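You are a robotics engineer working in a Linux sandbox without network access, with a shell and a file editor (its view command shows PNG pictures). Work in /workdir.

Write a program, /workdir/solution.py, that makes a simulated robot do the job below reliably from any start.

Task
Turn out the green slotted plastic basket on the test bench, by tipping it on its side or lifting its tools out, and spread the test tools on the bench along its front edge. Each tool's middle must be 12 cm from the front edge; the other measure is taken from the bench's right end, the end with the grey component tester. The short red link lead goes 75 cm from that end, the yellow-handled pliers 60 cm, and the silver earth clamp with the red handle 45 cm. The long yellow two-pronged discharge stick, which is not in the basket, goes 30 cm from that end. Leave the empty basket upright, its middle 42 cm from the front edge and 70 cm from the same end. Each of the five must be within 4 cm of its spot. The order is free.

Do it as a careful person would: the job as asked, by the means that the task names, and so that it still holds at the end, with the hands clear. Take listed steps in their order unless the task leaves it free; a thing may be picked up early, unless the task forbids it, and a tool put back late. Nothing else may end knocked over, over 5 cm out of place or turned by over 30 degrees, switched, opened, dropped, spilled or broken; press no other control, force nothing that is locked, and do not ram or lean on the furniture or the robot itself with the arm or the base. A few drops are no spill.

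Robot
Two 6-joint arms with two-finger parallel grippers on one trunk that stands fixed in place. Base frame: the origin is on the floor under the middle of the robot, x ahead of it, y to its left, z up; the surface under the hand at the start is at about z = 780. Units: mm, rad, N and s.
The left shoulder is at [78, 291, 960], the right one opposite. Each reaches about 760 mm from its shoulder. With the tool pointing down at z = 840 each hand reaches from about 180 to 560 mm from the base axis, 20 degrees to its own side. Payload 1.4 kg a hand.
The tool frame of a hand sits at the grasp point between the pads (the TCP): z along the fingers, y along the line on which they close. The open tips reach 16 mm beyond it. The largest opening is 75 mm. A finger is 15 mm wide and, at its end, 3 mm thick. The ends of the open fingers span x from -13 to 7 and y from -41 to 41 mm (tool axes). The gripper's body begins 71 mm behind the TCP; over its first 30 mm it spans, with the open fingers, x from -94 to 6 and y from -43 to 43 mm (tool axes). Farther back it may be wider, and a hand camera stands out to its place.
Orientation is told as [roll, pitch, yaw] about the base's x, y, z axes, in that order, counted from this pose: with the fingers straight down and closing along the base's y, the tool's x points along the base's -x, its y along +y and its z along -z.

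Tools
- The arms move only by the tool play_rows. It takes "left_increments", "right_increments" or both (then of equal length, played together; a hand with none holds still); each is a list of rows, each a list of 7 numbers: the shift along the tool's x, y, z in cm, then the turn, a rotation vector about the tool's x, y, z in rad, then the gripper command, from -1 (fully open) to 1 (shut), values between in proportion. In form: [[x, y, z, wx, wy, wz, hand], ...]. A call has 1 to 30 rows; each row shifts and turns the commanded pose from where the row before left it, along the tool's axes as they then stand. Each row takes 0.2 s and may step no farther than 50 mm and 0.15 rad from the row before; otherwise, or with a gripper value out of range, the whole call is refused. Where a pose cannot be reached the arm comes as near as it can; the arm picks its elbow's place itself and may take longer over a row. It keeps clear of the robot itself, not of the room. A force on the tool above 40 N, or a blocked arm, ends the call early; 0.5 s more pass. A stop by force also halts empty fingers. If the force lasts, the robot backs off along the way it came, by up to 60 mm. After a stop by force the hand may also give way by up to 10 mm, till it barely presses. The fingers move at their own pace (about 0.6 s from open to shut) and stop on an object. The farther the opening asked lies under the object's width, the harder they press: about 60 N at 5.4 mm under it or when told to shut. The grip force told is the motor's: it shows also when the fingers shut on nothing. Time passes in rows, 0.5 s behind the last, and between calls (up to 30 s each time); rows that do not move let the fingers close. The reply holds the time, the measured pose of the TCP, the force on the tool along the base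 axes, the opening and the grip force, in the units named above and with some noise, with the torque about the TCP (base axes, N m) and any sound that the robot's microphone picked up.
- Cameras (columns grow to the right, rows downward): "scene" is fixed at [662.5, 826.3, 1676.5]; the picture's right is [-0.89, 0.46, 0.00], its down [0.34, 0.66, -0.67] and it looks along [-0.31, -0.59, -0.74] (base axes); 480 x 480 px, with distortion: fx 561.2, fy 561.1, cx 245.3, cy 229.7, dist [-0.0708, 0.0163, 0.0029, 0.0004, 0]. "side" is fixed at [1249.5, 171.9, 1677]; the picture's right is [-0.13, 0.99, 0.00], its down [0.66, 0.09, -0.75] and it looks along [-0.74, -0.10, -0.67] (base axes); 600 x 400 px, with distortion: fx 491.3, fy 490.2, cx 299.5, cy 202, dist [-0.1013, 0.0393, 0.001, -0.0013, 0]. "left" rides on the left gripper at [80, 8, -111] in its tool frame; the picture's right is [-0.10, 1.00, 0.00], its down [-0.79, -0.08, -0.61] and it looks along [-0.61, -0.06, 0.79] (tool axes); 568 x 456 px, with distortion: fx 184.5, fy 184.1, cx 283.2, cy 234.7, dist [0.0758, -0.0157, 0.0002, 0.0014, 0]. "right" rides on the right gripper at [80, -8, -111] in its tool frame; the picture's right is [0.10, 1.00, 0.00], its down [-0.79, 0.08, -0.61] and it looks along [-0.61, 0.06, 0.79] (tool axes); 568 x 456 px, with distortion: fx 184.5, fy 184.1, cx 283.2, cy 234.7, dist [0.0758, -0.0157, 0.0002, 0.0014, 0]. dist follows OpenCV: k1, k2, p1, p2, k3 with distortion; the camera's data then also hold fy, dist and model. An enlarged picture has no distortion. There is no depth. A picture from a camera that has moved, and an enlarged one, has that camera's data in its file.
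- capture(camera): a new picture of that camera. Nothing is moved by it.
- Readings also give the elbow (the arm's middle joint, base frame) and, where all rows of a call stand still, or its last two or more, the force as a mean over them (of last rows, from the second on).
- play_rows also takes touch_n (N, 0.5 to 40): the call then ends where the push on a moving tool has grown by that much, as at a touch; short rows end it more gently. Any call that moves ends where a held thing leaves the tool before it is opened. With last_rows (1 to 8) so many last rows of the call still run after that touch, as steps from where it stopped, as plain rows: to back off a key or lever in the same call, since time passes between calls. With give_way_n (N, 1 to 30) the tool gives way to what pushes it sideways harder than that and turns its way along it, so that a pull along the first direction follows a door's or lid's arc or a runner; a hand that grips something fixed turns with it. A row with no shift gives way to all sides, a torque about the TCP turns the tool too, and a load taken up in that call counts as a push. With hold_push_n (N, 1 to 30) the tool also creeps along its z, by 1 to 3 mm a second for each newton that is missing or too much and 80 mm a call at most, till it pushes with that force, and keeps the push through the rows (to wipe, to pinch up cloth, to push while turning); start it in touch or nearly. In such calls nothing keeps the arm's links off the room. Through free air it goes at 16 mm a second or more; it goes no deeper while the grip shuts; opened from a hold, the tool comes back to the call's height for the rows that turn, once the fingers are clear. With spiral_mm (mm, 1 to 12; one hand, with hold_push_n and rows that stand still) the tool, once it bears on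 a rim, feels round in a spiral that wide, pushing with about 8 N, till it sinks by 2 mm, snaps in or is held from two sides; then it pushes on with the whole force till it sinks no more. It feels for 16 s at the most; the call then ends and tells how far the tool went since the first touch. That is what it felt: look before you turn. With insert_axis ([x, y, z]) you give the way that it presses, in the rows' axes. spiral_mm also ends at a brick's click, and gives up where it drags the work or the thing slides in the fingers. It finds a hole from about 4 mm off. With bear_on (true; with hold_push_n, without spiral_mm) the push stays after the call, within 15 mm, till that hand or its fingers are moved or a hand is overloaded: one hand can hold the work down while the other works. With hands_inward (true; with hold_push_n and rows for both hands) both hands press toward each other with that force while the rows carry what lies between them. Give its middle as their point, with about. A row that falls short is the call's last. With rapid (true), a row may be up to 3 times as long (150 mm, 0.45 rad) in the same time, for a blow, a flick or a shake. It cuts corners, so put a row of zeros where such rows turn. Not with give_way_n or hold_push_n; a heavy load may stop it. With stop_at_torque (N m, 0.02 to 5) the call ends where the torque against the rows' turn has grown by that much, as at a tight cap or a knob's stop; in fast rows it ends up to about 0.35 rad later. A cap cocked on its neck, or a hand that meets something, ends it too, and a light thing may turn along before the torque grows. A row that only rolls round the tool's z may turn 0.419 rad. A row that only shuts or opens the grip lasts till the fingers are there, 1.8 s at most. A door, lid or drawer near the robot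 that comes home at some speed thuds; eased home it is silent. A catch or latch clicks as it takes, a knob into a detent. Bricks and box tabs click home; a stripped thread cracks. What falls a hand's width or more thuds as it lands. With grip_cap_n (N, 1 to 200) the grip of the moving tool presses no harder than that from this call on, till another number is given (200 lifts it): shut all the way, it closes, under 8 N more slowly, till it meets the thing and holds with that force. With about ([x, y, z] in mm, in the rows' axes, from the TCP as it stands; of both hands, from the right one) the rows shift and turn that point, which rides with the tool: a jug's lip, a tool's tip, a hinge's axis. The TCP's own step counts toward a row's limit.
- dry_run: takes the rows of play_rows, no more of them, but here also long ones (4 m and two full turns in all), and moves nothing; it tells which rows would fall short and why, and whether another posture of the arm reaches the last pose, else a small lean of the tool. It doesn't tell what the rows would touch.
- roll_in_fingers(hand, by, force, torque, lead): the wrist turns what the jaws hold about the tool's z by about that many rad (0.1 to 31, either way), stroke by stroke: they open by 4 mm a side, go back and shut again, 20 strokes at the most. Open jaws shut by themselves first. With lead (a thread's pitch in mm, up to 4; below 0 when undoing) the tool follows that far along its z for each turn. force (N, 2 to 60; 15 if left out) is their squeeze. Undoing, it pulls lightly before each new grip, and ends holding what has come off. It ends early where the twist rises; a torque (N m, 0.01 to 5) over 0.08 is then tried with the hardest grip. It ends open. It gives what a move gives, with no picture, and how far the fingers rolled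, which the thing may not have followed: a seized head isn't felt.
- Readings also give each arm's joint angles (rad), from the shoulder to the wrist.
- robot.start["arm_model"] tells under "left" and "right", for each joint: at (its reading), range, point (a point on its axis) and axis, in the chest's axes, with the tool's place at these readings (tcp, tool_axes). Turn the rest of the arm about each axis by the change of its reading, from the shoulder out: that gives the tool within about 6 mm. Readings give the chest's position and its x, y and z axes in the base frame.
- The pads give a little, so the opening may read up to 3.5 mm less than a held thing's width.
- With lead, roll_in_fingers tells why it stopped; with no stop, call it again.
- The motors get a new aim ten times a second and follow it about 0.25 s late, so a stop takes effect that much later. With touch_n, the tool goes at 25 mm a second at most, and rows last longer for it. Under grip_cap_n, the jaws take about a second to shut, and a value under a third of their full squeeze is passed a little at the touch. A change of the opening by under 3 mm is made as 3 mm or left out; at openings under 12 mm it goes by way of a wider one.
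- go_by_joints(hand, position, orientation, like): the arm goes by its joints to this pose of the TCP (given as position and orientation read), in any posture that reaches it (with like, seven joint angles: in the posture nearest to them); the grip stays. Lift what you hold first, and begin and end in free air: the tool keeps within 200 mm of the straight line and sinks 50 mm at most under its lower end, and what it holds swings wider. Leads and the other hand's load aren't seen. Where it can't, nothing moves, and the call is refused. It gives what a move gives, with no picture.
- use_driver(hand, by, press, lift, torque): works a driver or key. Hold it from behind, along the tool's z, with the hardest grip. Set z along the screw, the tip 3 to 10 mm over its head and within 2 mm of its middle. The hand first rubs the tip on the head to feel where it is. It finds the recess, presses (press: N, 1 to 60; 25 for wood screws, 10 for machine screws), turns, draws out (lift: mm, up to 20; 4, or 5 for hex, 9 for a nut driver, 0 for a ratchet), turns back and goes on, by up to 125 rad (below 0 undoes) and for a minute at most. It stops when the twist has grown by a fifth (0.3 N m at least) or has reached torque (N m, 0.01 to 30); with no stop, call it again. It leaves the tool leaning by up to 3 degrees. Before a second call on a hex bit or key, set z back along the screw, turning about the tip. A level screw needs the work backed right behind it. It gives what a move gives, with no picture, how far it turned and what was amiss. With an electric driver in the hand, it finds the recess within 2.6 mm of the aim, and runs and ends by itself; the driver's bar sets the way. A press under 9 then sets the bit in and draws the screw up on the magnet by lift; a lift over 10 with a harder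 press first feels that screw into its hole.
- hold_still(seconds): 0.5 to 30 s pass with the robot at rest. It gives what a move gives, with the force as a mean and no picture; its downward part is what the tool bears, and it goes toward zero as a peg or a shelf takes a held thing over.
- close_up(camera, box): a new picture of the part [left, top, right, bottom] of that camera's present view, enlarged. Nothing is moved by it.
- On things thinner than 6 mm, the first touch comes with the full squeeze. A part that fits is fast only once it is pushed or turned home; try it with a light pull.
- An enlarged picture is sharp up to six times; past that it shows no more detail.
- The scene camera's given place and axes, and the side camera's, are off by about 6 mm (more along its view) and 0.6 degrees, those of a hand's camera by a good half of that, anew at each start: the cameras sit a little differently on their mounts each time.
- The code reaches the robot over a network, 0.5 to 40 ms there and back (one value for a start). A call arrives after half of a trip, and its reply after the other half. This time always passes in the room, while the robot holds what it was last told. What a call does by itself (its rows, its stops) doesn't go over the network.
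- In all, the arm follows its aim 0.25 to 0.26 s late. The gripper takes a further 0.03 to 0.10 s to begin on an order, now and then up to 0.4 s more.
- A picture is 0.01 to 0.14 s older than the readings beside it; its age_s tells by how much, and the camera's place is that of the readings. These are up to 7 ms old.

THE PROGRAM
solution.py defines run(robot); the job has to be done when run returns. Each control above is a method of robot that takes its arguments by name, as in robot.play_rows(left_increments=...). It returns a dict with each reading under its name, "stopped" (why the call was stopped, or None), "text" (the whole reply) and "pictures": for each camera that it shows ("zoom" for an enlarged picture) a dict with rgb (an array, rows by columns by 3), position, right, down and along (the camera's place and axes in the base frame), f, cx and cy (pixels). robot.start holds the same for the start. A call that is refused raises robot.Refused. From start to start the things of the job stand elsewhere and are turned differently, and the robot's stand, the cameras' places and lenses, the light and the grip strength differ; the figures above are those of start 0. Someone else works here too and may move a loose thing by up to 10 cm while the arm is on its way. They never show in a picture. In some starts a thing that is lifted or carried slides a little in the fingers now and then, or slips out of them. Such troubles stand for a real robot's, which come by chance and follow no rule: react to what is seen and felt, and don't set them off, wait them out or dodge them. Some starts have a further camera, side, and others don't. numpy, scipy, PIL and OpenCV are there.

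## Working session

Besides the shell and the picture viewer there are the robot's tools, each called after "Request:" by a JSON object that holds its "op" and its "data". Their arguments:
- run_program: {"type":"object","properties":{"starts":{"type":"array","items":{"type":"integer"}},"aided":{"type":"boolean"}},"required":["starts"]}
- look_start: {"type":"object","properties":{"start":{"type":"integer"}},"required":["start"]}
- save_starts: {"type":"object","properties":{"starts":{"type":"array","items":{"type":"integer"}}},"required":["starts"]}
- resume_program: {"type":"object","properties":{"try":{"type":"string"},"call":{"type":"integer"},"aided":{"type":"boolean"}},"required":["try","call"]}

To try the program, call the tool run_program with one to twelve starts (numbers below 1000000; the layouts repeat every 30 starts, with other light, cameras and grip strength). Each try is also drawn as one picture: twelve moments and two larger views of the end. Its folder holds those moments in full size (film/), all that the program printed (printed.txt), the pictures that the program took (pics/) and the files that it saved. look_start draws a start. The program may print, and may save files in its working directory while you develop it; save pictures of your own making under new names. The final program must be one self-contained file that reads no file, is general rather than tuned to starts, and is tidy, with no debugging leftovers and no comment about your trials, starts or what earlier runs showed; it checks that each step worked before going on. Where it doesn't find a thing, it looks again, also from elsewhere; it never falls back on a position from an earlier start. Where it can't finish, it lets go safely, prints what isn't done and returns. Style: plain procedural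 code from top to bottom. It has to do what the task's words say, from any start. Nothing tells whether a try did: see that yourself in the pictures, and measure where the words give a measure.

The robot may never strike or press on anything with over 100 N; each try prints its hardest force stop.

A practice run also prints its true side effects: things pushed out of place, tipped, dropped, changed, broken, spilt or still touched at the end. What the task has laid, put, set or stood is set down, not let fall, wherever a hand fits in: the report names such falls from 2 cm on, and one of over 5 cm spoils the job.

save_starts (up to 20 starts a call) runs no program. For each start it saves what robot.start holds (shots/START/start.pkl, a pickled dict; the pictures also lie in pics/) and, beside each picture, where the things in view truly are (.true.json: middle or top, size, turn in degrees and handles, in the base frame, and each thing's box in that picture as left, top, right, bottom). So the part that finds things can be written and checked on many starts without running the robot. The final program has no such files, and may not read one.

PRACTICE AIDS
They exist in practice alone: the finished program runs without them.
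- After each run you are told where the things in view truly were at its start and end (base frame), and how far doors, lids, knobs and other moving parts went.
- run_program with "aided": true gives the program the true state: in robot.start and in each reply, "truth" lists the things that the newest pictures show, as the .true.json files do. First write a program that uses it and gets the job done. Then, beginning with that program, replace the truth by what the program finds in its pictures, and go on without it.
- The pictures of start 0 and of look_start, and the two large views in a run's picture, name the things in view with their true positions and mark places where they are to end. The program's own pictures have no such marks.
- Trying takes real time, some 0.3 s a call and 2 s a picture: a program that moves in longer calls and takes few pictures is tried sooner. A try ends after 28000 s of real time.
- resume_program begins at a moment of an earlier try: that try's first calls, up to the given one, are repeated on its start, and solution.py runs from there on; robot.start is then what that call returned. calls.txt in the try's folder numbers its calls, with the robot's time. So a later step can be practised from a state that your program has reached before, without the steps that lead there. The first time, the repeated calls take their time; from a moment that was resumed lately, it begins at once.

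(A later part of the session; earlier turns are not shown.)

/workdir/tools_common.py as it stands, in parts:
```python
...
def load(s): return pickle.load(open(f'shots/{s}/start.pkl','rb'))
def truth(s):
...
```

```bash
cd /workdir; ls -la . src runs; cat src/a_head.py; cat src/b_vision.py
```

```text
.:
total 72
drwxr-xr-x  8 agent agent 4096 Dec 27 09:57 .
drwxr-xr-x 22 root  root  4096 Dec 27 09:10 ..
-rw-r--r--  1 agent agent  982 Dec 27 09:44 colstat.py
-rw-r--r--  1 agent agent 2221 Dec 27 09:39 devlib.py
-rw-r--r--  1 agent agent 1166 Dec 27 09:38 kin.py
drwxr-xr-x  2 agent agent 4096 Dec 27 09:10 pics
drwxr-xr-x  4 agent agent 4096 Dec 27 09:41 runs
drwxr-xr-x 22 agent agent 4096 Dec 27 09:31 shots
-rw-r--r--  1 agent agent 3260 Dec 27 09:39 solution.py
drwxr-xr-x  2 agent agent 4096 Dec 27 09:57 src
drwxr-xr-x  3 agent agent 4096 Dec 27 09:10 start0
-rw-r--r--  1 agent agent 1012 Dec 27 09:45 t1.py
-rw-r--r--  1 agent agent 1279 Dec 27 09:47 t2.py
-rw-r--r--  1 agent agent  816 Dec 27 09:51 t3.py
-rw-r--r--  1 agent agent 1726 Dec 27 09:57 t4.py
-rw-r--r--  1 agent agent  361 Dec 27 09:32 tools_common.py
drwxr-xr-x  2 agent agent 4096 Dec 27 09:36 v
-rw-r--r--  1 agent agent 3125 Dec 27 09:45 vis0.py

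runs:
total 16
drwxr-xr-x 4 agent agent 4096 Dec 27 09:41 .
drwxr-xr-x 8 agent agent 4096 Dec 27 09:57 ..
drwxr-xr-x 4 agent agent 4096 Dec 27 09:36 002_start0
drwxr-xr-x 4 agent agent 4096 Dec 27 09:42 003_start0

src:
total 32
drwxr-xr-x 2 agent agent  4096 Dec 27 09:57 .
drwxr-xr-x 8 agent agent  4096 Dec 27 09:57 ..
-rw-r--r-- 1 agent agent  4220 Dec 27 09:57 a_head.py
-rw-r--r-- 1 agent agent 13946 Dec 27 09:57 b_vision.py
"""Lift the test tools out of the green basket, lay them along the bench's front edge, and move the basket back.

Lengths are in mm, angles in rad. A pose is [x, y, z, yaw, pitch, roll] in the base frame. A hand's own axes are
x toward the fingers' broad back, y along the closing line and z up from the grasp point toward the wrist.
"""
import itertools

import cv2
import numpy as np
from scipy.optimize import least_squares
from scipy.spatial import cKDTree
from scipy.spatial.transform import Rotation

BENCH_Z = 780.0
RIM_Z = BENCH_Z + 60
STICK, LEAD, CLAMP, PLIERS, BASKET = "discharge stick", "link lead", "earth clamp", "pliers", "basket"
TOOLS = [STICK, LEAD, CLAMP, PLIERS]

# Where each middle belongs: from the front edge, from the right end.
SPOTS = {STICK: (120, 300), LEAD: (120, 750), CLAMP: (120, 450), PLIERS: (120, 600), BASKET: (420, 700)}

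# Each tool as coloured bars about its middle: colour, one end, other end, half width, half height.
# The first bar is the one by which it is searched.
BARS = {
    STICK: [("yellow", (-100, 0, 0), (32, 0, 0), 13.5, 12), ("steel", (33, 0, 0), (65, 0, 0), 10, 10),
            ("copper", (67, 5, 0), (99, 12, 0), 2, 2), ("copper", (67, -5, 0), (99, -12, 0), 2, 2)],
    LEAD: [("red", (-61, 0, 0), (-17, 0, 0), 7.8, 7.8), ("yellow", (-17, 0, 0), (14, 0, 0), 9.7, 9.7),
           ("copper", (18, 0, 0), (41, 0, 0), 6.5, 6.5), ("copper", (42, 0, -4), (61, 0, -4), 7.5, 2)],
    CLAMP: [("red", (14, 0, 19), (75, 0, 30), 13.5, 5), ("steel", (-75, 0, 5), (12, 0, 19), 12, 3),
            ("steel", (-75, 0, -5), (10, 0, -5), 12, 6)],
    PLIERS: [("yellow", (-84, 20, 0), (-25, 20, 0), 7, 8), ("yellow", (-84, -20, 0), (-25, -20, 0), 7, 8),
             ("yellow", (-25, 20, 0), (15, 14.5, 0), 7, 8), ("yellow", (-25, -20, 0), (15, -14.5, 0), 7, 8),
             ("steel", (17, 13, 0), (34, 6, 0), 4.5, 4), ("steel", (17, -13, 0), (34, -6, 0), 4.5, 4),
             ("steel", (34, 0, 0), (72, 0, 0), 12, 5.5), ("steel", (72, 0, 0), (86, 0, 0), 8.5, 4)],
}
REST_HEIGHT = {STICK: 12, LEAD: 9.5, CLAMP: 11, PLIERS: 8, BASKET: 0}
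COLOUR_WEIGHT = {"red": 1.0, "yellow": 1.0, "copper": 0.6, "steel": 0.3}
COLOURS = list(COLOUR_WEIGHT)
BASKET_CORNERS = np.array([(sx * x, sy * y, z) for x, y, z in ((101.5, 71.5, 60), (101.5, 71.5, 56), (100, 70, 0))
                           for sx in (-1, 1) for sy in (-1, 1)])

# A finger's wedge: height above its tip, thickness there, and how far its back reaches there.
FINGER = np.array([(0, 3, 10), (20, 7, 31), (40, 13, 53), (52, 18, 72), (62, 23, 105), (100, 23, 105)], float)
TIP = 16.0
TOOL_AXES = np.diag([-1.0, 1.0, -1.0])


# ---------------------------------------------------------------- geometry

def axes(pose):
    """Rotation matrix of a pose, or of each of an array of poses."""
    angles = np.asarray(pose, float)[..., 3:]
    return Rotation.from_euler("ZYX", angles.reshape(-1, 3)).as_matrix().reshape(angles.shape[:-1] + (3, 3))


def to_base(pose, points):
    return np.asarray(points, float) @ axes(pose).swapaxes(-1, -2) + pose[..., None, :3]


def to_local(pose, points):
    return (points - pose[..., None, :3]) @ axes(pose)


def wrap(angle, period=2 * np.pi):
    return (angle + period / 2) % period - period / 2


def at_height(pose, z):
    return np.r_[pose[:2], z, pose[3:]]


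def apart(a, b):
    """Distance along the bench between two poses."""
    return np.hypot(a[0] - b[0], a[1] - b[1])


def body_points(name):
    """Points on a thing's surface, about its middle."""
    if name == BASKET:
        ring = [(x, y) for x in np.linspace(-98, 98, 50) for y in (-68, 68)]
        ring += [(x, y) for y in np.linspace(-68, 68, 35) for x in (-98, 98)]
        return np.array([(x, y, z) for x, y in ring for z in (0, 30, 60)])
    points = []
    for _, a, b, width, height in BARS[name]:
        line = np.linspace(a, b, int(abs(b[0] - a[0]) / 4) + 2)
        points += [line + (0, y * width, z * height) for y, z in ((-1, 0), (1, 0), (0, -1), (-0.7, 1), (0.7, 1))]
    return np.vstack(points)


def in_basket(basket, pose, margin=0):
    if basket is None:
        return False
    x, y, _ = to_local(basket, pose[None, :3])[0]
    return abs(x) < 100 + margin and abs(y) < 70 + margin


# ---------------------------------------------------------------- pictures

def white_gains(rgb):
    """Channel gains that make the grey parts of a picture neutral."""
    pixels = rgb[::3, ::3].reshape(-1, 3).astype(np.float32) + 1
    gains = np.ones(3, np.float32)
    for limit in (0.3, 0.18, 0.12):
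        high, low = (pixels * gains).max(1), (pixels * gains).min(1)
        grey = (high - low < limit * high) & (high > 40) & (high < 235)
        if grey.sum() > 50:
            gains = np.median(pixels[grey, 1:2] / pixels[grey], axis=0)
    return gains


def make_view(picture, gains):
    """A picture freed of distortion and colour cast, with its camera and its colour masks."""
    lens = np.array([[picture["f"], 0, picture["cx"]], [0, picture.get("fy", picture["f"]), picture["cy"]], [0, 0, 1]])
    rgb = picture["rgb"]
    seen = np.ones(rgb.shape[:2], bool)
    if "dist" in picture:
        dist = np.array(picture["dist"], float)
        rgb = cv2.undistort(rgb, lens, dist)
        seen = cv2.undistort(seen.astype(np.uint8) * 255, lens, dist) > 250
    seen[[0, -1]] = seen[:, [0, -1]] = False
    image = cv2.GaussianBlur(rgb.astype(np.float32) * gains / 255, (0, 0), 0.6)
    hue, sat, val = cv2.split(cv2.cvtColor(image, cv2.COLOR_RGB2HSV))
    return {"position": np.array(picture["position"], float), "lens": lens, "image": image, "seen": seen,
            "axes": np.array([picture["right"], picture["down"], picture["along"]], float),
            "green": (hue > 75) & (hue < 180) & (sat > 0.2) & (val > 0.08),
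            "bench": (hue >= 127) & (hue < 175) & (sat > 0.1) & (val > 0.12),
            "basket": (hue > 85) & (hue < 127) & (sat > 0.22) & (val > 0.15),
            "red": ((hue < 13) | (hue > 335)) & (sat > 0.3) & (val > 0.15),
            "copper": (hue > 10) & (hue < 44) & (sat > 0.35) & (val > 0.15),
            "yellow": (hue > 33) & (hue < 72) & (sat > 0.3) & (val > 0.2),
            "steel": (sat < 0.2) & (val > 0.2),
            "dark": (sat < 0.3) & (val < 0.5)}


def project(view, points):
    rays = (np.asarray(points, float) - view["position"]) @ (view["lens"] @ view["axes"]).T
    return np.clip(rays[..., :2] / np.maximum(rays[..., 2:], 1e-3), -2e4, 2e4)


def pixel_index(view, points):
    """Row and column at which each point shows; points out of view fall on the picture's border."""
    pixels = np.rint(project(view, points)).astype(int)
    rows, columns = view["seen"].shape
    return np.clip(pixels[..., 1], 0, rows - 1), np.clip(pixels[..., 0], 0, columns - 1)


def back_project(view, pixel, z):
    ray = np.linalg.solve(view["lens"] @ view["axes"], np.r_[pixel, 1.0])
    return view["position"] + ray * (z - view["position"][2]) / ray[2]


def level_grid(low, high, step, z):
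    x, y = np.meshgrid(np.arange(low[0], high[0], step), np.arange(low[1], high[1], step), indexing="ij")
    return np.stack([x, y, np.full(x.shape, z)], axis=-1)


def square(size):
    return np.ones((size, size), np.uint8)


def silhouette(view, solids):
    """Mask of convex solids, each given by its corner points."""
    mask = np.zeros(view["seen"].shape, np.uint8)
    for points in solids:
        hull = cv2.convexHull(np.rint(project(view, points) * 8).astype(np.int32))
        cv2.fillConvexPoly(mask, hull, 1, shift=3)
    return mask


def gripper_solids(pose, opening):
    solids = [[(x, y, z) for x in (-12, 105) for y in (-50, 50) for z in (55, 150)]]
    for side, lower, upper in [(s, a, b) for s in (-1, 1) for a, b in zip(FINGER[:-1], FINGER[1:])]:
        solids.append([(x, side * (opening / 2 + y), height - TIP) for height, thickness, back in (lower, upper)
                       for x in (-6, back) for y in (0.5, thickness + 0.5)])
    return [to_base(pose, solid) for solid in solids]


def camera_offset(view, pose, opening):
    """How far a hand's camera sits from its given place (hand axes), judged by where the fingertips show."""
    tips = project(view, to_base(pose, [(-6, -opening / 2, -TIP), (-6, opening / 2, -TIP)]))
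    left, top = (tips.min(0) - (24, 10)).astype(int)
    right, bottom = (tips.max(0) + (24, 22)).astype(int)
    fingers = silhouette(view, gripper_solids(pose, opening))
    pattern = (2.0 * fingers - cv2.dilate(fingers, square(9)))[top:bottom, left:right]
    search = 14
    dark = view["dark"][top - search:bottom + search, left - search:right + search]
    match = cv2.matchTemplate(dark.astype(np.float32), pattern.astype(np.float32), cv2.TM_CCORR)
    shift = np.array(cv2.minMaxLoc(match)[3]) - search
    depth = (to_base(pose, [(-6, 0, -TIP)])[0] - view["position"]) @ view["axes"][2]
    return -(shift * depth / view["lens"][0, 0]) @ view["axes"][:2] @ axes(pose)


def corrected(view, pivot, error):
    """The view of a hand that truly leans by error[:2] about its grasp point and stands error[2] higher."""
    lean = Rotation.from_rotvec([error[0], error[1], 0]).as_matrix()
    position = pivot + lean @ (view["position"] - pivot) + (0, 0, error[2])
    return dict(view, position=position, axes=view["axes"] @ lean.T)


# ---------------------------------------------------------------- finding things

def find_edge(views, across, places, span):
    """The bench's edge that bounds it toward lower x (across = 0) or lower y (1), as (place, slope), or None."""
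    along = np.arange(*span, 5.0)

    def fit(place, slope):
        line = np.zeros(np.shape(place) + (len(along), 3)) + BENCH_Z
        line[..., across] = np.asarray(place)[..., None] + slope * (along - along.mean())
        line[..., 1 - across] = along
        total = 0
        for view in views:
            inside, rim, outside, beyond = (pixel_index(view, line + np.eye(3)[across] * d) for d in (12, 3, -3, -40))
            green = view["bench"].astype(float)
            total = total + (view["seen"][outside] * (green[inside] * (green[rim] - green[outside])
                                                      - 0.3 * green[beyond] - 0.1 * green[outside])).sum(-1)
        return total

    candidates = np.arange(*places, 2.0)
    slopes = np.linspace(-0.15, 0.15, 41)
    scores = np.array([fit(candidates, slope) - 40 * abs(slope) for slope in slopes])
    row, column = np.unravel_index(scores.argmax(), scores.shape)
    if scores.max() < 14:
        return None
    return candidates[column] - slopes[row] * along.mean(), slopes[row]


def basket_outline(view):
    """Pixels on the free outer contour of the largest patch of the basket's light green."""
    mask = (view["basket"] & view["seen"]).astype(np.uint8)
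    solid = (cv2.blur(mask.astype(np.float32), (5, 5)) > 0.55).astype(np.uint8)
    count, labels, stats, _ = cv2.connectedComponentsWithStats(cv2.dilate(solid, square(9)))
    if count < 2:
        return np.zeros((0, 2))
    mask &= labels == 1 + stats[1:, cv2.CC_STAT_AREA].argmax()
    contour = np.vstack(cv2.findContours(mask, cv2.RETR_EXTERNAL, cv2.CHAIN_APPROX_NONE)[0])
    on_hull = cv2.polylines(np.zeros_like(mask), [cv2.convexHull(contour)], True, 1, 3)
    blocked = ~view["seen"] | view["yellow"] | cv2.erode(view["dark"].astype(np.uint8), square(3)).astype(bool)
    blocked = cv2.dilate(blocked.astype(np.uint8), square(5))
    column, row = contour[:, 0].T
    return contour[(on_hull[row, column] > 0) & (blocked[row, column] == 0), 0].astype(float)


def hull_distance(corners, pixels):
    """Signed distance of pixels from the convex hull of corners, positive outside."""
    hull = corners[cv2.convexHull(corners.astype(np.float32), returnPoints=False)[:, 0]]
    edges = np.roll(hull, -1, axis=0) - hull
    normals = edges[:, ::-1] * (1, -1) / np.maximum(np.linalg.norm(edges, axis=1, keepdims=True), 1e-9)
    return (pixels @ normals.T - (hull * normals).sum(1)).max(1)


def find_basket(view, pivot=None, error=(0, 0, 0), doubt=(1e-3, 1e-3, 0.1)):
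    """Fit the upright basket's outline. For a hand's view the hand's error is fitted too, within its doubt.

    Returns (pose, error), or None.
    """
    pixels = basket_outline(view)
    if len(pixels) < 50:
        return None
    pivot = view["position"] if pivot is None else pivot
    pixels = pixels[::len(pixels) // 300 + 1]

    def misfit(values):
        pose = np.array([values[0], values[1], BENCH_Z, values[2], 0, 0])
        corners = project(corrected(view, pivot, values[3:]), to_base(pose, BASKET_CORNERS))
        return np.r_[hull_distance(corners, pixels) + 0.5, np.repeat((values[3:] - error) / doubt / 4, 32)]

    middle = back_project(corrected(view, pivot, error), (pixels.min(0) + pixels.max(0)) / 2, RIM_Z - 15)
    fits = []
    for yaw in np.arange(4) * np.pi / 4:
        values = np.r_[middle[:2], yaw, error]
        for softness in (6, 1):
            result = least_squares(misfit, values, loss="cauchy", f_scale=softness, max_nfev=30,
                                   x_scale=np.r_[1, 1, 0.01, np.array(doubt) / 5])
            values = result.x
        fits.append(result)
    best = min(fits, key=lambda result: result.cost)
    pose = np.array([best.x[0], best.x[1], BENCH_Z, wrap(best.x[2], np.pi), 0, 0])
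    fitted = corrected(view, pivot, best.x[3:])
    shape = silhouette(fitted, [to_base(pose, BASKET_CORNERS)]).astype(bool) & view["seen"]
    if np.mean(np.abs(best.fun[:len(pixels)]) < 2) < 0.7 or not shape.any() or view["basket"][shape].mean() < 0.3:
        return None
    return pose, best.x[3:]


def tool_scorer(view, name):
    """A function that rates poses of a tool, up to 1, by how well its bars match the colours in the view."""
    table = [(COLOURS.index(colour), COLOUR_WEIGHT[colour], width, height, *point)
             for colour, a, b, width, height in BARS[name]
             for point in np.linspace(np.add(a, (1.5, 0, 0)), np.add(b, (-1.5, 0, 0)), int(abs(b[0] - a[0]) / 5) + 2)]
    table = np.array(table)
    colour, weight, half, centres = table[:, 0].astype(int), table[:, 1], table[:, 2:4], table[:, 4:]
    weight = weight * np.minimum(half[:, 0] / 7, 1)
    seen = view["seen"].astype(np.float32)
    match = np.array([cv2.GaussianBlur(view[c] * seen, (0, 0), 0.8) for c in COLOURS])
    against = cv2.GaussianBlur(np.maximum(view["green"], 0.4) * seen, (0, 0), 0.8)
    inside = match - against * (1 - match)
    outside = match * np.array([c != "steel" for c in COLOURS])[:, None, None]

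    def score(poses):
        turn = axes(poses)
        middles = to_base(poses, centres)
        rays = middles - view["position"]
        sideways = np.cross(turn[:, None, :, 0], rays)
        sideways /= np.linalg.norm(sideways, axis=-1, keepdims=True) + 1e-9
        radius = np.linalg.norm((sideways @ turn)[..., 1:] * half, axis=-1, keepdims=True)
        pixel = np.linalg.norm(rays, axis=-1, keepdims=True) / view["lens"][0, 0]
        inner, outer = sideways * np.maximum(radius - pixel - 0.5, 0), sideways * (radius + pixel + 1)
        total = sum(inside[(colour, *pixel_index(view, middles + d))] for d in (-inner, 0, inner)) / 3
        total -= sum(outside[(colour, *pixel_index(view, middles + d))] for d in (-outer, outer)) * 0.4
        return total @ weight / ((0.35 + 0.65 * seen[pixel_index(view, middles)]) @ weight)

    return score


def find_tool(view, name, low, high, near):
    """The best-matching (pose, score) of a tool between two corners of the bench, or None.

    In a view from near by, its height and slope are fitted too; else it is taken to lie on the bench.
    """
    rest = BENCH_Z + REST_HEIGHT[name]
    score = tool_scorer(view, name)
    colour, a, b = BARS[name][0][:3]
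    guesses = []
    for rise, roll in itertools.product((2, 24) if near else (0,), (0, -1.57, 1.57) if name == CLAMP else (0,)):
        poses = np.array([(0, 0, rest + rise, yaw, 0, roll) for yaw in np.arange(0, 2 * np.pi, np.pi / 18)])
        anchors = to_base(poses, [np.add(a, b) / 2])[:, 0]
        grid = level_grid(low, high, 7.0, anchors[0, 2]).reshape(-1, 3)
        grid = grid[(view[colour] & view["seen"])[pixel_index(view, grid)]]
        guesses += [poses + np.c_[point[:2] - anchors[:, :2], np.zeros((len(poses), 4))] for point in grid]
    if not guesses:
        return None

    def merit(poses):
        rise = poses[:, 2] - rest
        sunk = np.maximum(0, np.abs(poses[:, 4]) * 55 - rise - 3)
        return score(poses) - 0.001 * np.abs(rise) - 0.02 * sunk - 0.03 * np.abs(poses[:, 5])

    guesses = np.vstack(guesses)
    rough = np.concatenate([merit(part) for part in np.array_split(guesses, len(guesses) // 2000 + 1)])
    generator = np.random.default_rng(0)
    results = []
    for _ in range(5):
        pose = guesses[rough.argmax()]
        same = (np.linalg.norm(guesses[:, :2] - pose[:2], axis=1) < 20) & (np.abs(wrap(guesses[:, 3] - pose[3])) < 0.5)
        rough[same & (guesses[:, 5] == pose[5])] = -9
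        spread = np.diag(np.array([6, 6, 8 * near, 0.08, 0.12 * near, 0]) ** 2)
        for _ in range(14):
            tries = generator.multivariate_normal(pose, spread, 120)
            elite = tries[np.argsort(merit(tries))[-18:]]
            spread = 0.3 * spread + 0.7 * (elite - pose).T @ (elite - pose) / len(elite)
            pose = np.r_[elite.mean(0)[:5], pose[5]]
        results.append((pose, merit(pose[None])[0]))
    return max(results, key=lambda result: result[1])


def find_clutter(view, things, low, high):
    """Points on whatever else lies on the bench between two corners."""
    grid = level_grid(low, high, 2.0, BENCH_Z + 10)
    index = pixel_index(view, grid)
    top_view = np.clip(view["image"][index] * 255, 0, 255).astype(np.uint8)
    stands_out = cv2.absdiff(top_view, cv2.medianBlur(top_view, 25)).max(axis=2) > 30
    known = silhouette(view, [to_base(pose, body_points(name)) for name, pose in things.items()])
    free = cv2.erode((view["seen"] & (known == 0))[index].astype(np.uint8), square(7))
    found = cv2.morphologyEx(free & stands_out & ~view["green"][index], cv2.MORPH_OPEN, square(3))
    return grid[::2, ::2][found[::2, ::2] > 0] + (0, 0, 10)
```

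```bash
cd /workdir; cat tools_common.py devlib.py kin.py t4.py; cat solution.py | tail -60
```

```text
import pickle,json,glob,numpy as np,cv2
def load(s): return pickle.load(open(f'shots/{s}/start.pkl','rb'))
def truth(s):
    T={}
    for f in sorted(glob.glob(f'shots/{s}/pics/*.true.json')):
        for t in json.load(open(f))['things']:
            k=t['name']
            if k=='fuse': k='fuse%s'%str(t['centre'])
            T.setdefault(k,t)
    return T
import numpy as np, pickle, time, cv2
from scipy.spatial.transform import Rotation as Rot
DOWN=np.diag([-1.,1,-1])
def turn(w): return Rot.from_rotvec(w).as_matrix()
def ori(yaw,pitch=0,roll=0): return Rot.from_euler('xyz',[roll,pitch,yaw]).as_matrix()@DOWN
def pose(r,h):
    return np.array(r[h+'_position'],float), Rot.from_euler('xyz',r[h+'_orientation']).as_matrix()@DOWN
def proj(c,P):
    R=np.array([c['right'],c['down'],c['along']]); q=(np.atleast_2d(P)-c['position'])@R.T
    K=np.array([[c['f'],0,c['cx']],[0,c.get('fy',c['f']),c['cy']],[0,0,1]])
    return cv2.projectPoints(q,np.zeros(3),np.zeros(3),K,np.array(c.get('dist',np.zeros(5)),float))[0][:,0]
def rows(p,R,p2,R2,g,step=30,astep=0.12):
    w=Rot.from_matrix(R.T@R2).as_rotvec()
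    n=int(max(1,np.ceil(np.linalg.norm(p2-p)/step),np.ceil(np.linalg.norm(w)/astep)))
    out=[]
    for i in range(n):
        Ri=R@Rot.from_rotvec(w*i/n).as_matrix()
        out.append([*(Ri.T@(p2-p)/n/10),*(w/n),g])
    return [[float(x) for x in r] for r in out]
S={};LOG=[]
def init(robot):
    S['robot']=robot
    for h in ['left','right']: S[h]=pose(robot.start,h)
    S['r']=robot.start
    LOG.append(('start',robot.start))
def go(h,p,R,g=-1,step=30,quiet=False,**kw):
    p=np.array(p,float)
    rw=rows(*S[h],p,R,g,step)
    r=S['robot'].play_rows(**{h+'_increments':rw},**kw)
    S[h]=(p,R);S['r']=r
    pm,Rm=pose(r,h)
    odd=[l for l in r['text'].split('\n') if not l.startswith(('left_','right_','chest','clock','left joints','right joints'))]
    print(h,'to',p.round(1),'err',(pm-p).round(1),Rot.from_matrix(Rm@R.T).as_rotvec().round(3),'F',r[h+'_force'],'open',r[h+'_opening'],r[h+'_grasp_force'],'q',r[h+'_joint angles'],r['stopped'],odd)
    if r['stopped'] or 'out of reach' in r['text']: S[h]=(pm,Rm)
    LOG.append(('move',r))
    return r
def snap(cam,tag=''):
    r=S['robot'].capture(camera=cam); LOG.append(('pic',cam,tag,r,S['r'])); return r
def zoom(cam,P,half,tag=''):
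    u=proj(S['robot'].start['pictures'][cam],np.array(P,float))[0]
    r=S['robot'].close_up(camera=cam,box=[int(u[0]-half),int(u[1]-half),int(u[0]+half),int(u[1]+half)]); LOG.append(('zoom',cam,tag,r,S['r'])); return r
def save(): pickle.dump(LOG,open('log.pkl','wb'))
import numpy as np
from scipy.spatial.transform import Rotation as Rot
DOWN=np.diag([-1.,1,-1])
def turn(w): return Rot.from_rotvec(w).as_matrix()
def ori(yaw,pitch=0,roll=0): return Rot.from_euler('xyz',[roll,pitch,yaw]).as_matrix()@DOWN
J=[0,1,3,4,5,6]
def arm(start,h):
    m=start['arm_model'][h]; c=np.array(start['chest position'],float)
    return dict(at=np.array(m['at'])[J],rng=np.array(m['range'])[J],pt=np.array(m['point'])[J]+c,ax=np.array(m['axis'])[J],tcp=np.array(m['tcp'])+c,R=np.array(m['tool_axes']).T)
def fk(a,q):
    Rs=Rot.from_rotvec(a['ax']*(q-a['at'])[:,None]).as_matrix()
    R=np.eye(3);t=np.zeros(3);P=[];A=[]
    for Ri,p,x in zip(Rs,a['pt'],a['ax']):
        P.append(R@p+t);A.append(R@x)
        t=t+R@(p-Ri@p);R=R@Ri
    return R@a['tcp']+t,R@a['R'],np.array(P),np.array(A)
def ik(a,p,R,q):
    q=np.array(q,float)
    for _ in range(40):
        p1,R1,P,A=fk(a,q)
        e=np.r_[p-p1,200*Rot.from_matrix(R@R1.T).as_rotvec()]
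        if np.linalg.norm(e)<0.3: return q
        Jm=np.vstack([np.cross(A,p1-P).T,200*A.T])
        d=np.linalg.solve(Jm.T@Jm+25*np.eye(6),Jm.T@e)
        q=q+d*min(1,0.4/np.abs(d).max())
    return None
from tools_common import *
import time
exec(open('src/a_head.py').read()+open('src/b_vision.py').read())
def hp(d,s):
    o=d[s+'_orientation']; return np.r_[d[s+'_position'],o[::-1]]
offs=[]
for s in range(20):
    d=load(s);T=truth(s)
    st=T['test bench front strip']['top']; fx,ey=st[0]-130,st[1]-560
    b=np.array(T['mesh basket']['centre'][:2]); k=T['discharge stick']
    for cam in ['scene','side']:
        c=d['pictures'][cam]; v=make_view(c,white_gains(c['rgb']))
        t=time.time()
        f=find_edge([v],0,(50,400),(-400,600)); 
        e=find_edge([v],1,(-800,-200),(f[0],f[0]+400)) if f else None
        t1=time.time()
        B=find_basket(v); t2=time.time()
        S=find_tool(v,STICK,(fx,ey),(850,ey+1150),False); t3=time.time()
        others=[]
        for n in (LEAD,CLAMP,PLIERS):
            r=find_tool(v,n,(fx,ey),(850,ey+1150),False); others.append('%.2f%s'%(r[1],'in' if B and in_basket(B[0],r[0],20) else 'OUT') if r else None)
        goals=np.array([[fx+a,ey+c_,780] for a,c_ in SPOTS.values()]); vis=v['seen'][pixel_index(v,goals)].astype(int)
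        print(s,cam[:2],'front',f and (round(f[0]+f[1]*50-fx),round(f[1],3)),'end',e and (round(e[0]+e[1]*(fx+120)-ey),round(e[1],3)),'basket',B and ((B[0][:2]-b).round(0),round(np.degrees(wrap(B[0][3]-np.pi/2,np.pi)),1)),
          'stick',S and ((S[0][:2]-k['centre'][:2]).round(0),round(np.degrees(wrap(S[0][3]-np.radians(k['yaw'])))),round(S[1],2)),others,vis,'%.1f %.1f %.1f'%(t1-t,t2-t1,t3-t2))
    for cam in ['left','right']:
        c=d['pictures'][cam]; v=make_view(c,white_gains(c['rgb']))
        offs.append(camera_offset(v,hp(d,cam),75))
print(np.round(offs,1).tolist(),np.mean(offs[::2],0),np.mean(offs[1::2],0),np.std(offs,0))
def turn(w): return Rot.from_rotvec(w).as_matrix()
def ori(yaw,pitch=0,roll=0): return Rot.from_euler('xyz',[roll,pitch,yaw]).as_matrix()@DOWN
def pose(r,h):
    return np.array(r[h+'_position'],float), Rot.from_euler('xyz',r[h+'_orientation']).as_matrix()@DOWN
def proj(c,P):
    R=np.array([c['right'],c['down'],c['along']]); q=(np.atleast_2d(P)-c['position'])@R.T
    K=np.array([[c['f'],0,c['cx']],[0,c.get('fy',c['f']),c['cy']],[0,0,1]])
    return cv2.projectPoints(q,np.zeros(3),np.zeros(3),K,np.array(c.get('dist',np.zeros(5)),float))[0][:,0]
def rows(p,R,p2,R2,g,step=30,astep=0.12):
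    w=Rot.from_matrix(R.T@R2).as_rotvec()
    n=int(max(1,np.ceil(np.linalg.norm(p2-p)/step),np.ceil(np.linalg.norm(w)/astep)))
    out=[]
    for i in range(n):
        Ri=R@Rot.from_rotvec(w*i/n).as_matrix()
        out.append([*(Ri.T@(p2-p)/n/10),*(w/n),g])
    return [[float(x) for x in r] for r in out]
S={};LOG=[]
def init(robot):
    S['robot']=robot
    for h in ['left','right']: S[h]=pose(robot.start,h)
    S['r']=robot.start
    LOG.append(('start',robot.start))
def go(h,p,R,g=-1,step=30,quiet=False,**kw):
    p=np.array(p,float)
    rw=rows(*S[h],p,R,g,step)
    r=S['robot'].play_rows(**{h+'_increments':rw},**kw)
    S[h]=(p,R);S['r']=r
    pm,Rm=pose(r,h)
    odd=[l for l in r['text'].split('\n') if not l.startswith(('left_','right_','chest','clock','left joints','right joints'))]
    print(h,'to',p.round(1),'err',(pm-p).round(1),Rot.from_matrix(Rm@R.T).as_rotvec().round(3),'F',r[h+'_force'],'open',r[h+'_opening'],r[h+'_grasp_force'],'q',r[h+'_joint angles'],r['stopped'],odd)
    if r['stopped'] or 'out of reach' in r['text']: S[h]=(pm,Rm)
    LOG.append(('move',r))
    return r
def snap(cam,tag=''):
    r=S['robot'].capture(camera=cam); LOG.append(('pic',cam,tag,r,S['r'])); return r
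def zoom(cam,P,half,tag=''):
    u=proj(S['robot'].start['pictures'][cam],np.array(P,float))[0]
    r=S['robot'].close_up(camera=cam,box=[int(u[0]-half),int(u[1]-half),int(u[0]+half),int(u[1]+half)]); LOG.append(('zoom',cam,tag,r,S['r'])); return r
def save(): pickle.dump(LOG,open('log.pkl','wb'))
def run(robot):
    init(robot)
    T={t['name']:t for t in robot.start['truth']}
    b=np.array(T['mesh basket']['centre'],float)
    go('left',[350,170,1000],ori(0,-0.645))
    zoom('side',[320,170,1040],45,'edge')
    go('left',[350,170,1000],ori(0,-0.645),g=0.1);go('left',[350,170,1000],ori(0,-0.645),g=0.1)
    zoom('side',[320,170,1040],45,'edge half')
    go('left',[350,170,1000],turn([0,-0.645,0])@ori(np.pi/2))
    zoom('side',[320,170,1040],60,'flat')
    go('left',[330,280,900],ori(0),g=-1)
    go('left',[330,280,820],ori(0),g=-1)
    for z in range(808,775,-3):
        r=go('left',[330,280,z],ori(0),g=-1)
        if r['stopped']: break
    go('left',[330,280,830],ori(0),g=-1)
    go('left',[330,280,770],ori(0),g=-1,step=5,touch_n=5)
    go('left',[330,280,900],ori(0),g=-1)
    for d,R in [([0,0,90],ori(0,-0.25)),([0,0,60],ori(0,-0.25)),([0,0,80],ori(np.pi/2)),([-40,0,80],ori(np.pi/2)),([-40,0,80],ori(0)),([-40,0,80],ori(-np.pi/2)),([0,0,80],ori(-np.pi/2))]:
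        go('left',b+d,R,g=-0.3); snap('left')
    save()
```

View /workdir/start0/pics/000_scene.png

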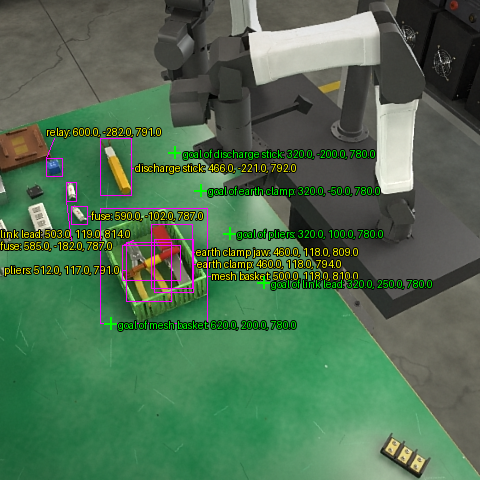

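```bash
cd /workdir; ls runs/003_start0 runs/003_start0/pics v; python3 -c "
from tools_common import *
d=load(0)
import pprint
pprint.pprint(d['arm_model'])
print(d.keys())
T=truth(0)
for k,t in T.items(): print(k,{a:b for a,b in t.items() if a not in('name','box')})
"
```

```text
runs/003_start0:
calls.txt
film
film.png
log.pkl
pics
printed.txt
solution.py

runs/003_start0/pics:
000_left.json
000_left.png
000_right.json
000_right.png
000_scene.json
000_scene.png
000_side.json
000_side.png
002_zoom.json
002_zoom.png
005_zoom.json
005_zoom.png
008_zoom.json
008_zoom.png
029_left.json
029_left.png
031_left.json
031_left.png
034_left.json
034_left.png
036_left.json
036_left.png
038_left.json
038_left.png
041_left.json
041_left.png
043_left.json
043_left.png

v:
a.png
b.png
left0.png
left1.png
right0.png
right1.png
scene0.png
scene1.png
{'left': {'at': [0.46164, 0.1302, 0.0, 1.61862, 1.3844, 1.56277, 0.45763],
          'axis': [[0.0, 0.0, -1.0],
                   [0.4455, 0.8953, 0.0],
                   [0.0, 0.0, 0.0],
                   [0.4455, 0.8953, 0.0],
                   [0.4455, 0.8953, 0.0],
                   [0.8953, -0.4454, 0.0085],
                   [-0.004, 0.0109, 0.9999]],
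          'point': [[60.0, 300.0, -40.9],
                    [77.9, 291.1, 0.0],
                    [77.9, 291.1, 0.0],
                    [108.6, 275.8, 261.8],
                    [334.0, 163.7, 277.5],
                    [369.9, 145.8, 203.8],
                    [334.7, 163.0, 168.2]],
          'range': [[-2.58309, 3.01942],
                    [-1.53589, 2.05949],
                    [0.0, 0.0],
                    [0.03491, 3.05433],
                    [-1.53589, 1.53589],
                    [0.03491, 3.10669],
                    [-2.05949, 2.05949]],
          'slides': [False, False, False, False, False, False, False],
          'tcp': [291.2, 161.8, 37.0],
          'tool_axes': [[-1.0, 0.0041, -0.0041],
                        [0.0041, 0.9999, -0.0109],
                        [0.004, -0.0109, -0.9999]]},
 'right': {'at': [0.74229, 0.23911, 0.0, 1.49138, 1.4111, 1.57516, 0.73897],
           'axis': [[0.0, 0.0, 1.0],
                    [-0.676, 0.7369, 0.0],
                    [0.0, 0.0, 0.0],
                    [-0.676, 0.7369, 0.0],
                    [-0.676, 0.7369, 0.0],
                    [-0.7369, -0.676, -0.0001],
                    [0.003, -0.0032, -1.0]],
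           'point': [[60.0, -300.0, -40.9],
                     [74.7, -286.5, 0.0],
                     [74.7, -286.5, 0.0],
                     [120.8, -244.2, 256.5],
                     [306.1, -74.2, 276.8],
                     [335.2, -47.5, 202.8],
                     [306.2, -74.4, 167.5]],
           'range': [[-2.58309, 3.01942],
                     [-1.53589, 2.05949],
                     [0.0, 0.0],
                     [0.03491, 3.05433],
                     [-1.53589, 1.53589],
                     [0.03491, 3.10669],
                     [-2.05949, 2.05949]],
           'slides': [False, False, False, False, False, False, False],
           'tcp': [262.6, -74.9, 36.3],
           'tool_axes': [[-1.0, -0.0034, -0.003],
                         [-0.0034, 1.0, -0.0032],
                         [0.003, -0.0032, -1.0]]}}
dict_keys(['stopped', 'text', 'clock', 'left_position', 'left_orientation', 'left_force', 'left_wrist_torque', 'left_opening', 'left_grasp_force', 'left_joint angles', 'left_elbow', 'right_position', 'right_orientation', 'right_force', 'right_wrist_torque', 'right_opening', 'right_grasp_force', 'right_joint angles', 'right_elbow', 'chest position', 'chest axes', 'pictures', 'arm_model'])
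link lead {'centre': [503.0, 119.0, 814.0], 'size': [122.0, 16.0, 16.0], 'yaw': -2.0, 'tilt': 15, 'foot_top_z': [794.0, 835.0]}
test bench front strip {'top': [330.0, 60.0, 780.0], 'size': [1080.0, 220.0], 'yaw': -90.0}
pliers {'centre': [512.0, 117.0, 791.0], 'size': [173.0, 40.0, 16.0], 'yaw': -90.0, 'tilt': 1, 'foot_top_z': [781.0, 800.0], 'handles': [[520.0, 157.0, 790.0]]}
earth clamp {'centre': [460.0, 118.0, 794.0], 'size': [150.0, 28.0, 22.0], 'yaw': -90.0, 'tilt': 0, 'foot_top_z': [783.0, 805.0]}
discharge stick {'centre': [466.0, -221.0, 792.0], 'size': [200.0, 24.0, 24.0], 'yaw': -94.0, 'tilt': 0, 'foot_top_z': [780.0, 804.0]}
mesh basket {'centre': [500.0, 118.0, 810.0], 'size': [200.0, 140.0, 60.0], 'yaw': -90.0, 'tilt': 0, 'foot_top_z': [780.0, 840.0]}
test bench {'top': [620.0, 0.0, 780.0], 'size': [900.0, 320.0], 'yaw': -90.0}
earth clamp jaw {'centre': [460.0, 118.0, 809.0], 'handles': [[460.0, 68.0, 820.0]], 'moves': 'turns', 'axis': [1.0, 0.0, 0.0], 'pivot': [460.0, 133.0, 803.0], 'now': -0.0, 'shut_open': [0.0, 17.0]}
fuse[590.0, -102.0, 787.0] {'centre': [590.0, -102.0, 787.0], 'size': [51.0, 14.0, 15.0], 'yaw': -80.0, 'tilt': 0, 'foot_top_z': [780.0, 795.0]}
fuse[585.0, -182.0, 787.0] {'centre': [585.0, -182.0, 787.0], 'size': [51.0, 14.0, 15.0], 'yaw': -98.0, 'tilt': 0, 'foot_top_z': [780.0, 795.0]}
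relay {'centre': [600.0, -282.0, 791.0], 'size': [32.0, 27.0, 22.0], 'yaw': -90.0, 'tilt': 0, 'foot_top_z': [780.0, 802.0]}
```

View /workdir/start0/pics/000_side.png

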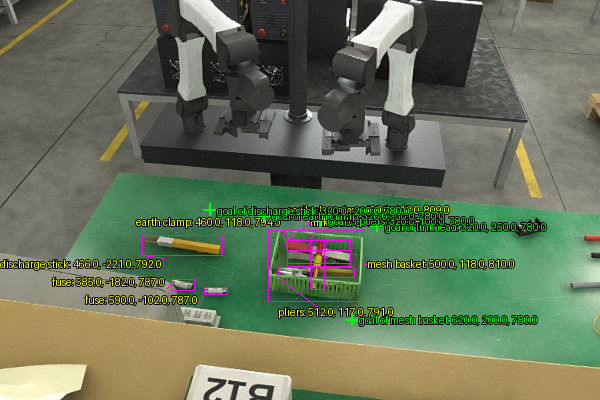

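```bash
cd /workdir; python3 -c "
import cv2,numpy as np
ims=[cv2.imread(f'runs/003_start0/pics/{n}_left.png') for n in ('029','031','034','036','038','043')]
cv2.imwrite('v/a.png',np.vstack([np.hstack(ims[:3]),np.hstack(ims[3:])]))
"; cat runs/003_start0/printed.txt | cut -c1-260
```

```text
left to [ 350.  170. 1000.] err [-0.5 -0.3 -0.3] [-0.006  0.013  0.005] F [2.9, -1.5, 2.4] open 75.1 0.0 q [0.52, -0.194, 0.0, 1.993, 0.775, 1.866, 0.438] None []
left to [ 350.  170. 1000.] err [-0.5 -0.3 -0.3] [-0.002  0.01   0.006] F [2.3, -0.4, 2.4] open 33.7 0.1 q [0.522, -0.194, 0.0, 1.993, 0.775, 1.873, 0.44] None []
left to [ 350.  170. 1000.] err [-0.5 -0.3 -0.3] [-0.002  0.01   0.006] F [1.8, -1.0, 2.0] open 33.7 0.2 q [0.522, -0.194, 0.0, 1.993, 0.775, 1.873, 0.44] None []
left to [ 350.  170. 1000.] err [ 0.3  0.3 -0.3] [ 0.001  0.003 -0.006] F [2.3, -1.9, 2.6] open 74.8 0.2 q [0.421, -0.408, 0.0, 2.251, 0.698, 1.817, 1.909] None []
left to [330. 280. 900.] err [-1.3 -1.   0.4] [-0.009 -0.005  0.01 ] F [-7.0, 1.3, -2.0] open 74.8 0.1 q [0.061, 0.201, 0.0, 1.925, 1.012, 1.564, 0.072] None []
left to [330. 280. 820.] err [3.2 0.1 3.7] [-0.009 -0.012  0.009] F [0.0, -0.4, 2.9] open 74.8 0.1 q [0.058, 0.34, 0.0, 2.08, 0.709, 1.564, 0.066] None []
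left to [330. 280. 808.] err [ 1.9 -0.8  3.1] [-0.009 -0.007  0.007] F [0.8, 0.1, 1.7] open 74.8 0.0 q [0.061, 0.368, 0.0, 2.101, 0.665, 1.564, 0.068] None []
left to [330. 280. 805.] err [ 2.2 -0.5  3.2] [-0.009 -0.007  0.007] F [-0.6, 0.1, 2.6] open 74.8 0.1 q [0.059, 0.377, 0.0, 2.103, 0.653, 1.564, 0.066] None []
left to [330. 280. 802.] err [ 2.3 -0.8  3.7] [-0.009 -0.007  0.007] F [-0.1, 0.2, 1.1] open 74.8 0.0 q [0.061, 0.384, 0.0, 2.107, 0.642, 1.564, 0.068] None []
left to [330. 280. 799.] err [ 2.2 -0.8  3.1] [-0.009 -0.008  0.005] F [0.9, 0.4, 2.3] open 74.8 0.0 q [0.061, 0.391, 0.0, 2.114, 0.628, 1.564, 0.068] None []
left to [330. 280. 796.] err [ 2.5 -1.1  4. ] [-0.009 -0.007  0.005] F [-0.3, 0.3, 1.5] open 74.8 0.1 q [0.063, 0.398, 0.0, 2.114, 0.621, 1.564, 0.068] None []
left to [330. 280. 793.] err [ 3.2 -0.4  3.2] [-0.009 -0.009  0.007] F [0.1, -0.6, 3.0] open 74.5 0.1 q [0.059, 0.408, 0.0, 2.117, 0.606, 1.564, 0.066] None []
left to [330. 280. 790.] err [ 3.3 -1.   5.8] [-0.009 -0.011  0.005] F [1.4, 0.5, 4.5] open 74.5 0.0 q [0.061, 0.41, 0.0, 2.119, 0.604, 1.564, 0.068] None []
left to [330. 280. 787.] err [ 3.3 -0.7  8.4] [-0.009 -0.011  0.005] F [-0.8, -0.3, 6.8] open 74.5 0.0 q [0.061, 0.41, 0.0, 2.119, 0.602, 1.564, 0.066] None []
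left to [330. 280. 784.] err [ 3.2 -1.  11. ] [-0.009 -0.011  0.005] F [-0.5, 0.9, 8.7] open 74.5 0.1 q [0.061, 0.412, 0.0, 2.119, 0.6, 1.564, 0.066] None []
left to [330. 280. 781.] err [ 3.2 -1.  13.8] [-0.009 -0.011  0.005] F [-1.1, 0.8, 10.8] open 74.5 0.0 q [0.061, 0.412, 0.0, 2.119, 0.6, 1.564, 0.066] None []
left to [330. 280. 778.] err [ 3.3 -1.  16.3] [-0.012 -0.011  0.003] F [-0.5, 0.6, 12.9] open 74.5 0.0 q [0.059, 0.414, 0.0, 2.119, 0.599, 1.559, 0.063] None []
left to [330. 280. 830.] err [-3.  -0.6 -3.8] [-0.01   0.014  0.003] F [1.3, 0.4, -2.9] open 74.8 0.0 q [0.059, 0.337, 0.0, 2.079, 0.74, 1.559, 0.063] None []
left to [330. 280. 770.] err [ 1.4 -1.1 26.1] [-0.012 -0.004  0.003] F [0.1, -0.1, 0.3] open 74.8 0.1 q [0.059, 0.408, 0.0, 2.119, 0.609, 1.559, 0.063] stopped in row 9 (left hand): the force on the tool changed by as much as was asked; the commanded pose now 
left to [330. 280. 900.] err [-3.9  0.1 -4.1] [ 0.002  0.016 -0.   ] F [0.1, 0.4, -2.7] open 74.8 0.1 q [0.065, 0.215, 0.0, 1.93, 1.012, 1.573, 0.065] None []
left to [500. 118. 900.] err [ 0.3 -1.6  0.7] [ 0.002 -0.007 -0.008] F [-10.3, 5.8, -2.9] open 48.6 0.1 q [0.396, 0.791, 0.0, 1.025, 1.087, 1.669, 0.375] None []
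left to [500. 118. 870.] err [ 0.  -1.3  4.6] [ 0.002 -0.007 -0.008] F [4.9, -1.9, 2.1] open 48.6 0.0 q [0.394, 0.798, 0.0, 1.117, 0.99, 1.669, 0.375] None []
left to [500. 118. 890.] err [-2.  -0.1 -8.9] [ 0.023  0.012 -0.01 ] F [2.0, -1.3, -0.9] open 48.6 0.1 q [0.311, 0.817, 0.0, 1.068, 1.276, 1.588, 1.873] None []
left to [460. 118. 890.] err [-0.5  1.3 -7. ] [ 0.023  0.012 -0.005] F [7.1, -1.7, 1.0] open 48.6 0.0 q [0.337, 0.646, 0.0, 1.349, 1.164, 1.588, 1.902] None []
left to [460. 118. 890.] err [0.5 0.  1.1] [ 0.007 -0.011  0.009] F [4.6, -1.2, 1.7] open 48.6 0.0 q [0.391, 0.895, 0.0, 0.888, 1.349, 1.581, 0.4] None []
left to [460. 118. 890.] err [-2.4  1.8 -7.3] [0.017 0.019 0.009] F [-6.3, 3.3, -3.1] open 48.6 0.0 q [0.515, 0.812, 0.0, 1.077, 1.279, 1.576, -1.047] None []
left to [500. 118. 890.] err [ 4.3 -5.9 -0.5] [-0.007 -0.028  0.002] F [-12.3, 5.9, -2.4] open 48.6 0.0 q [0.483, 1.016, 0.0, 0.67, 1.428, 1.578, -1.086] None []
```

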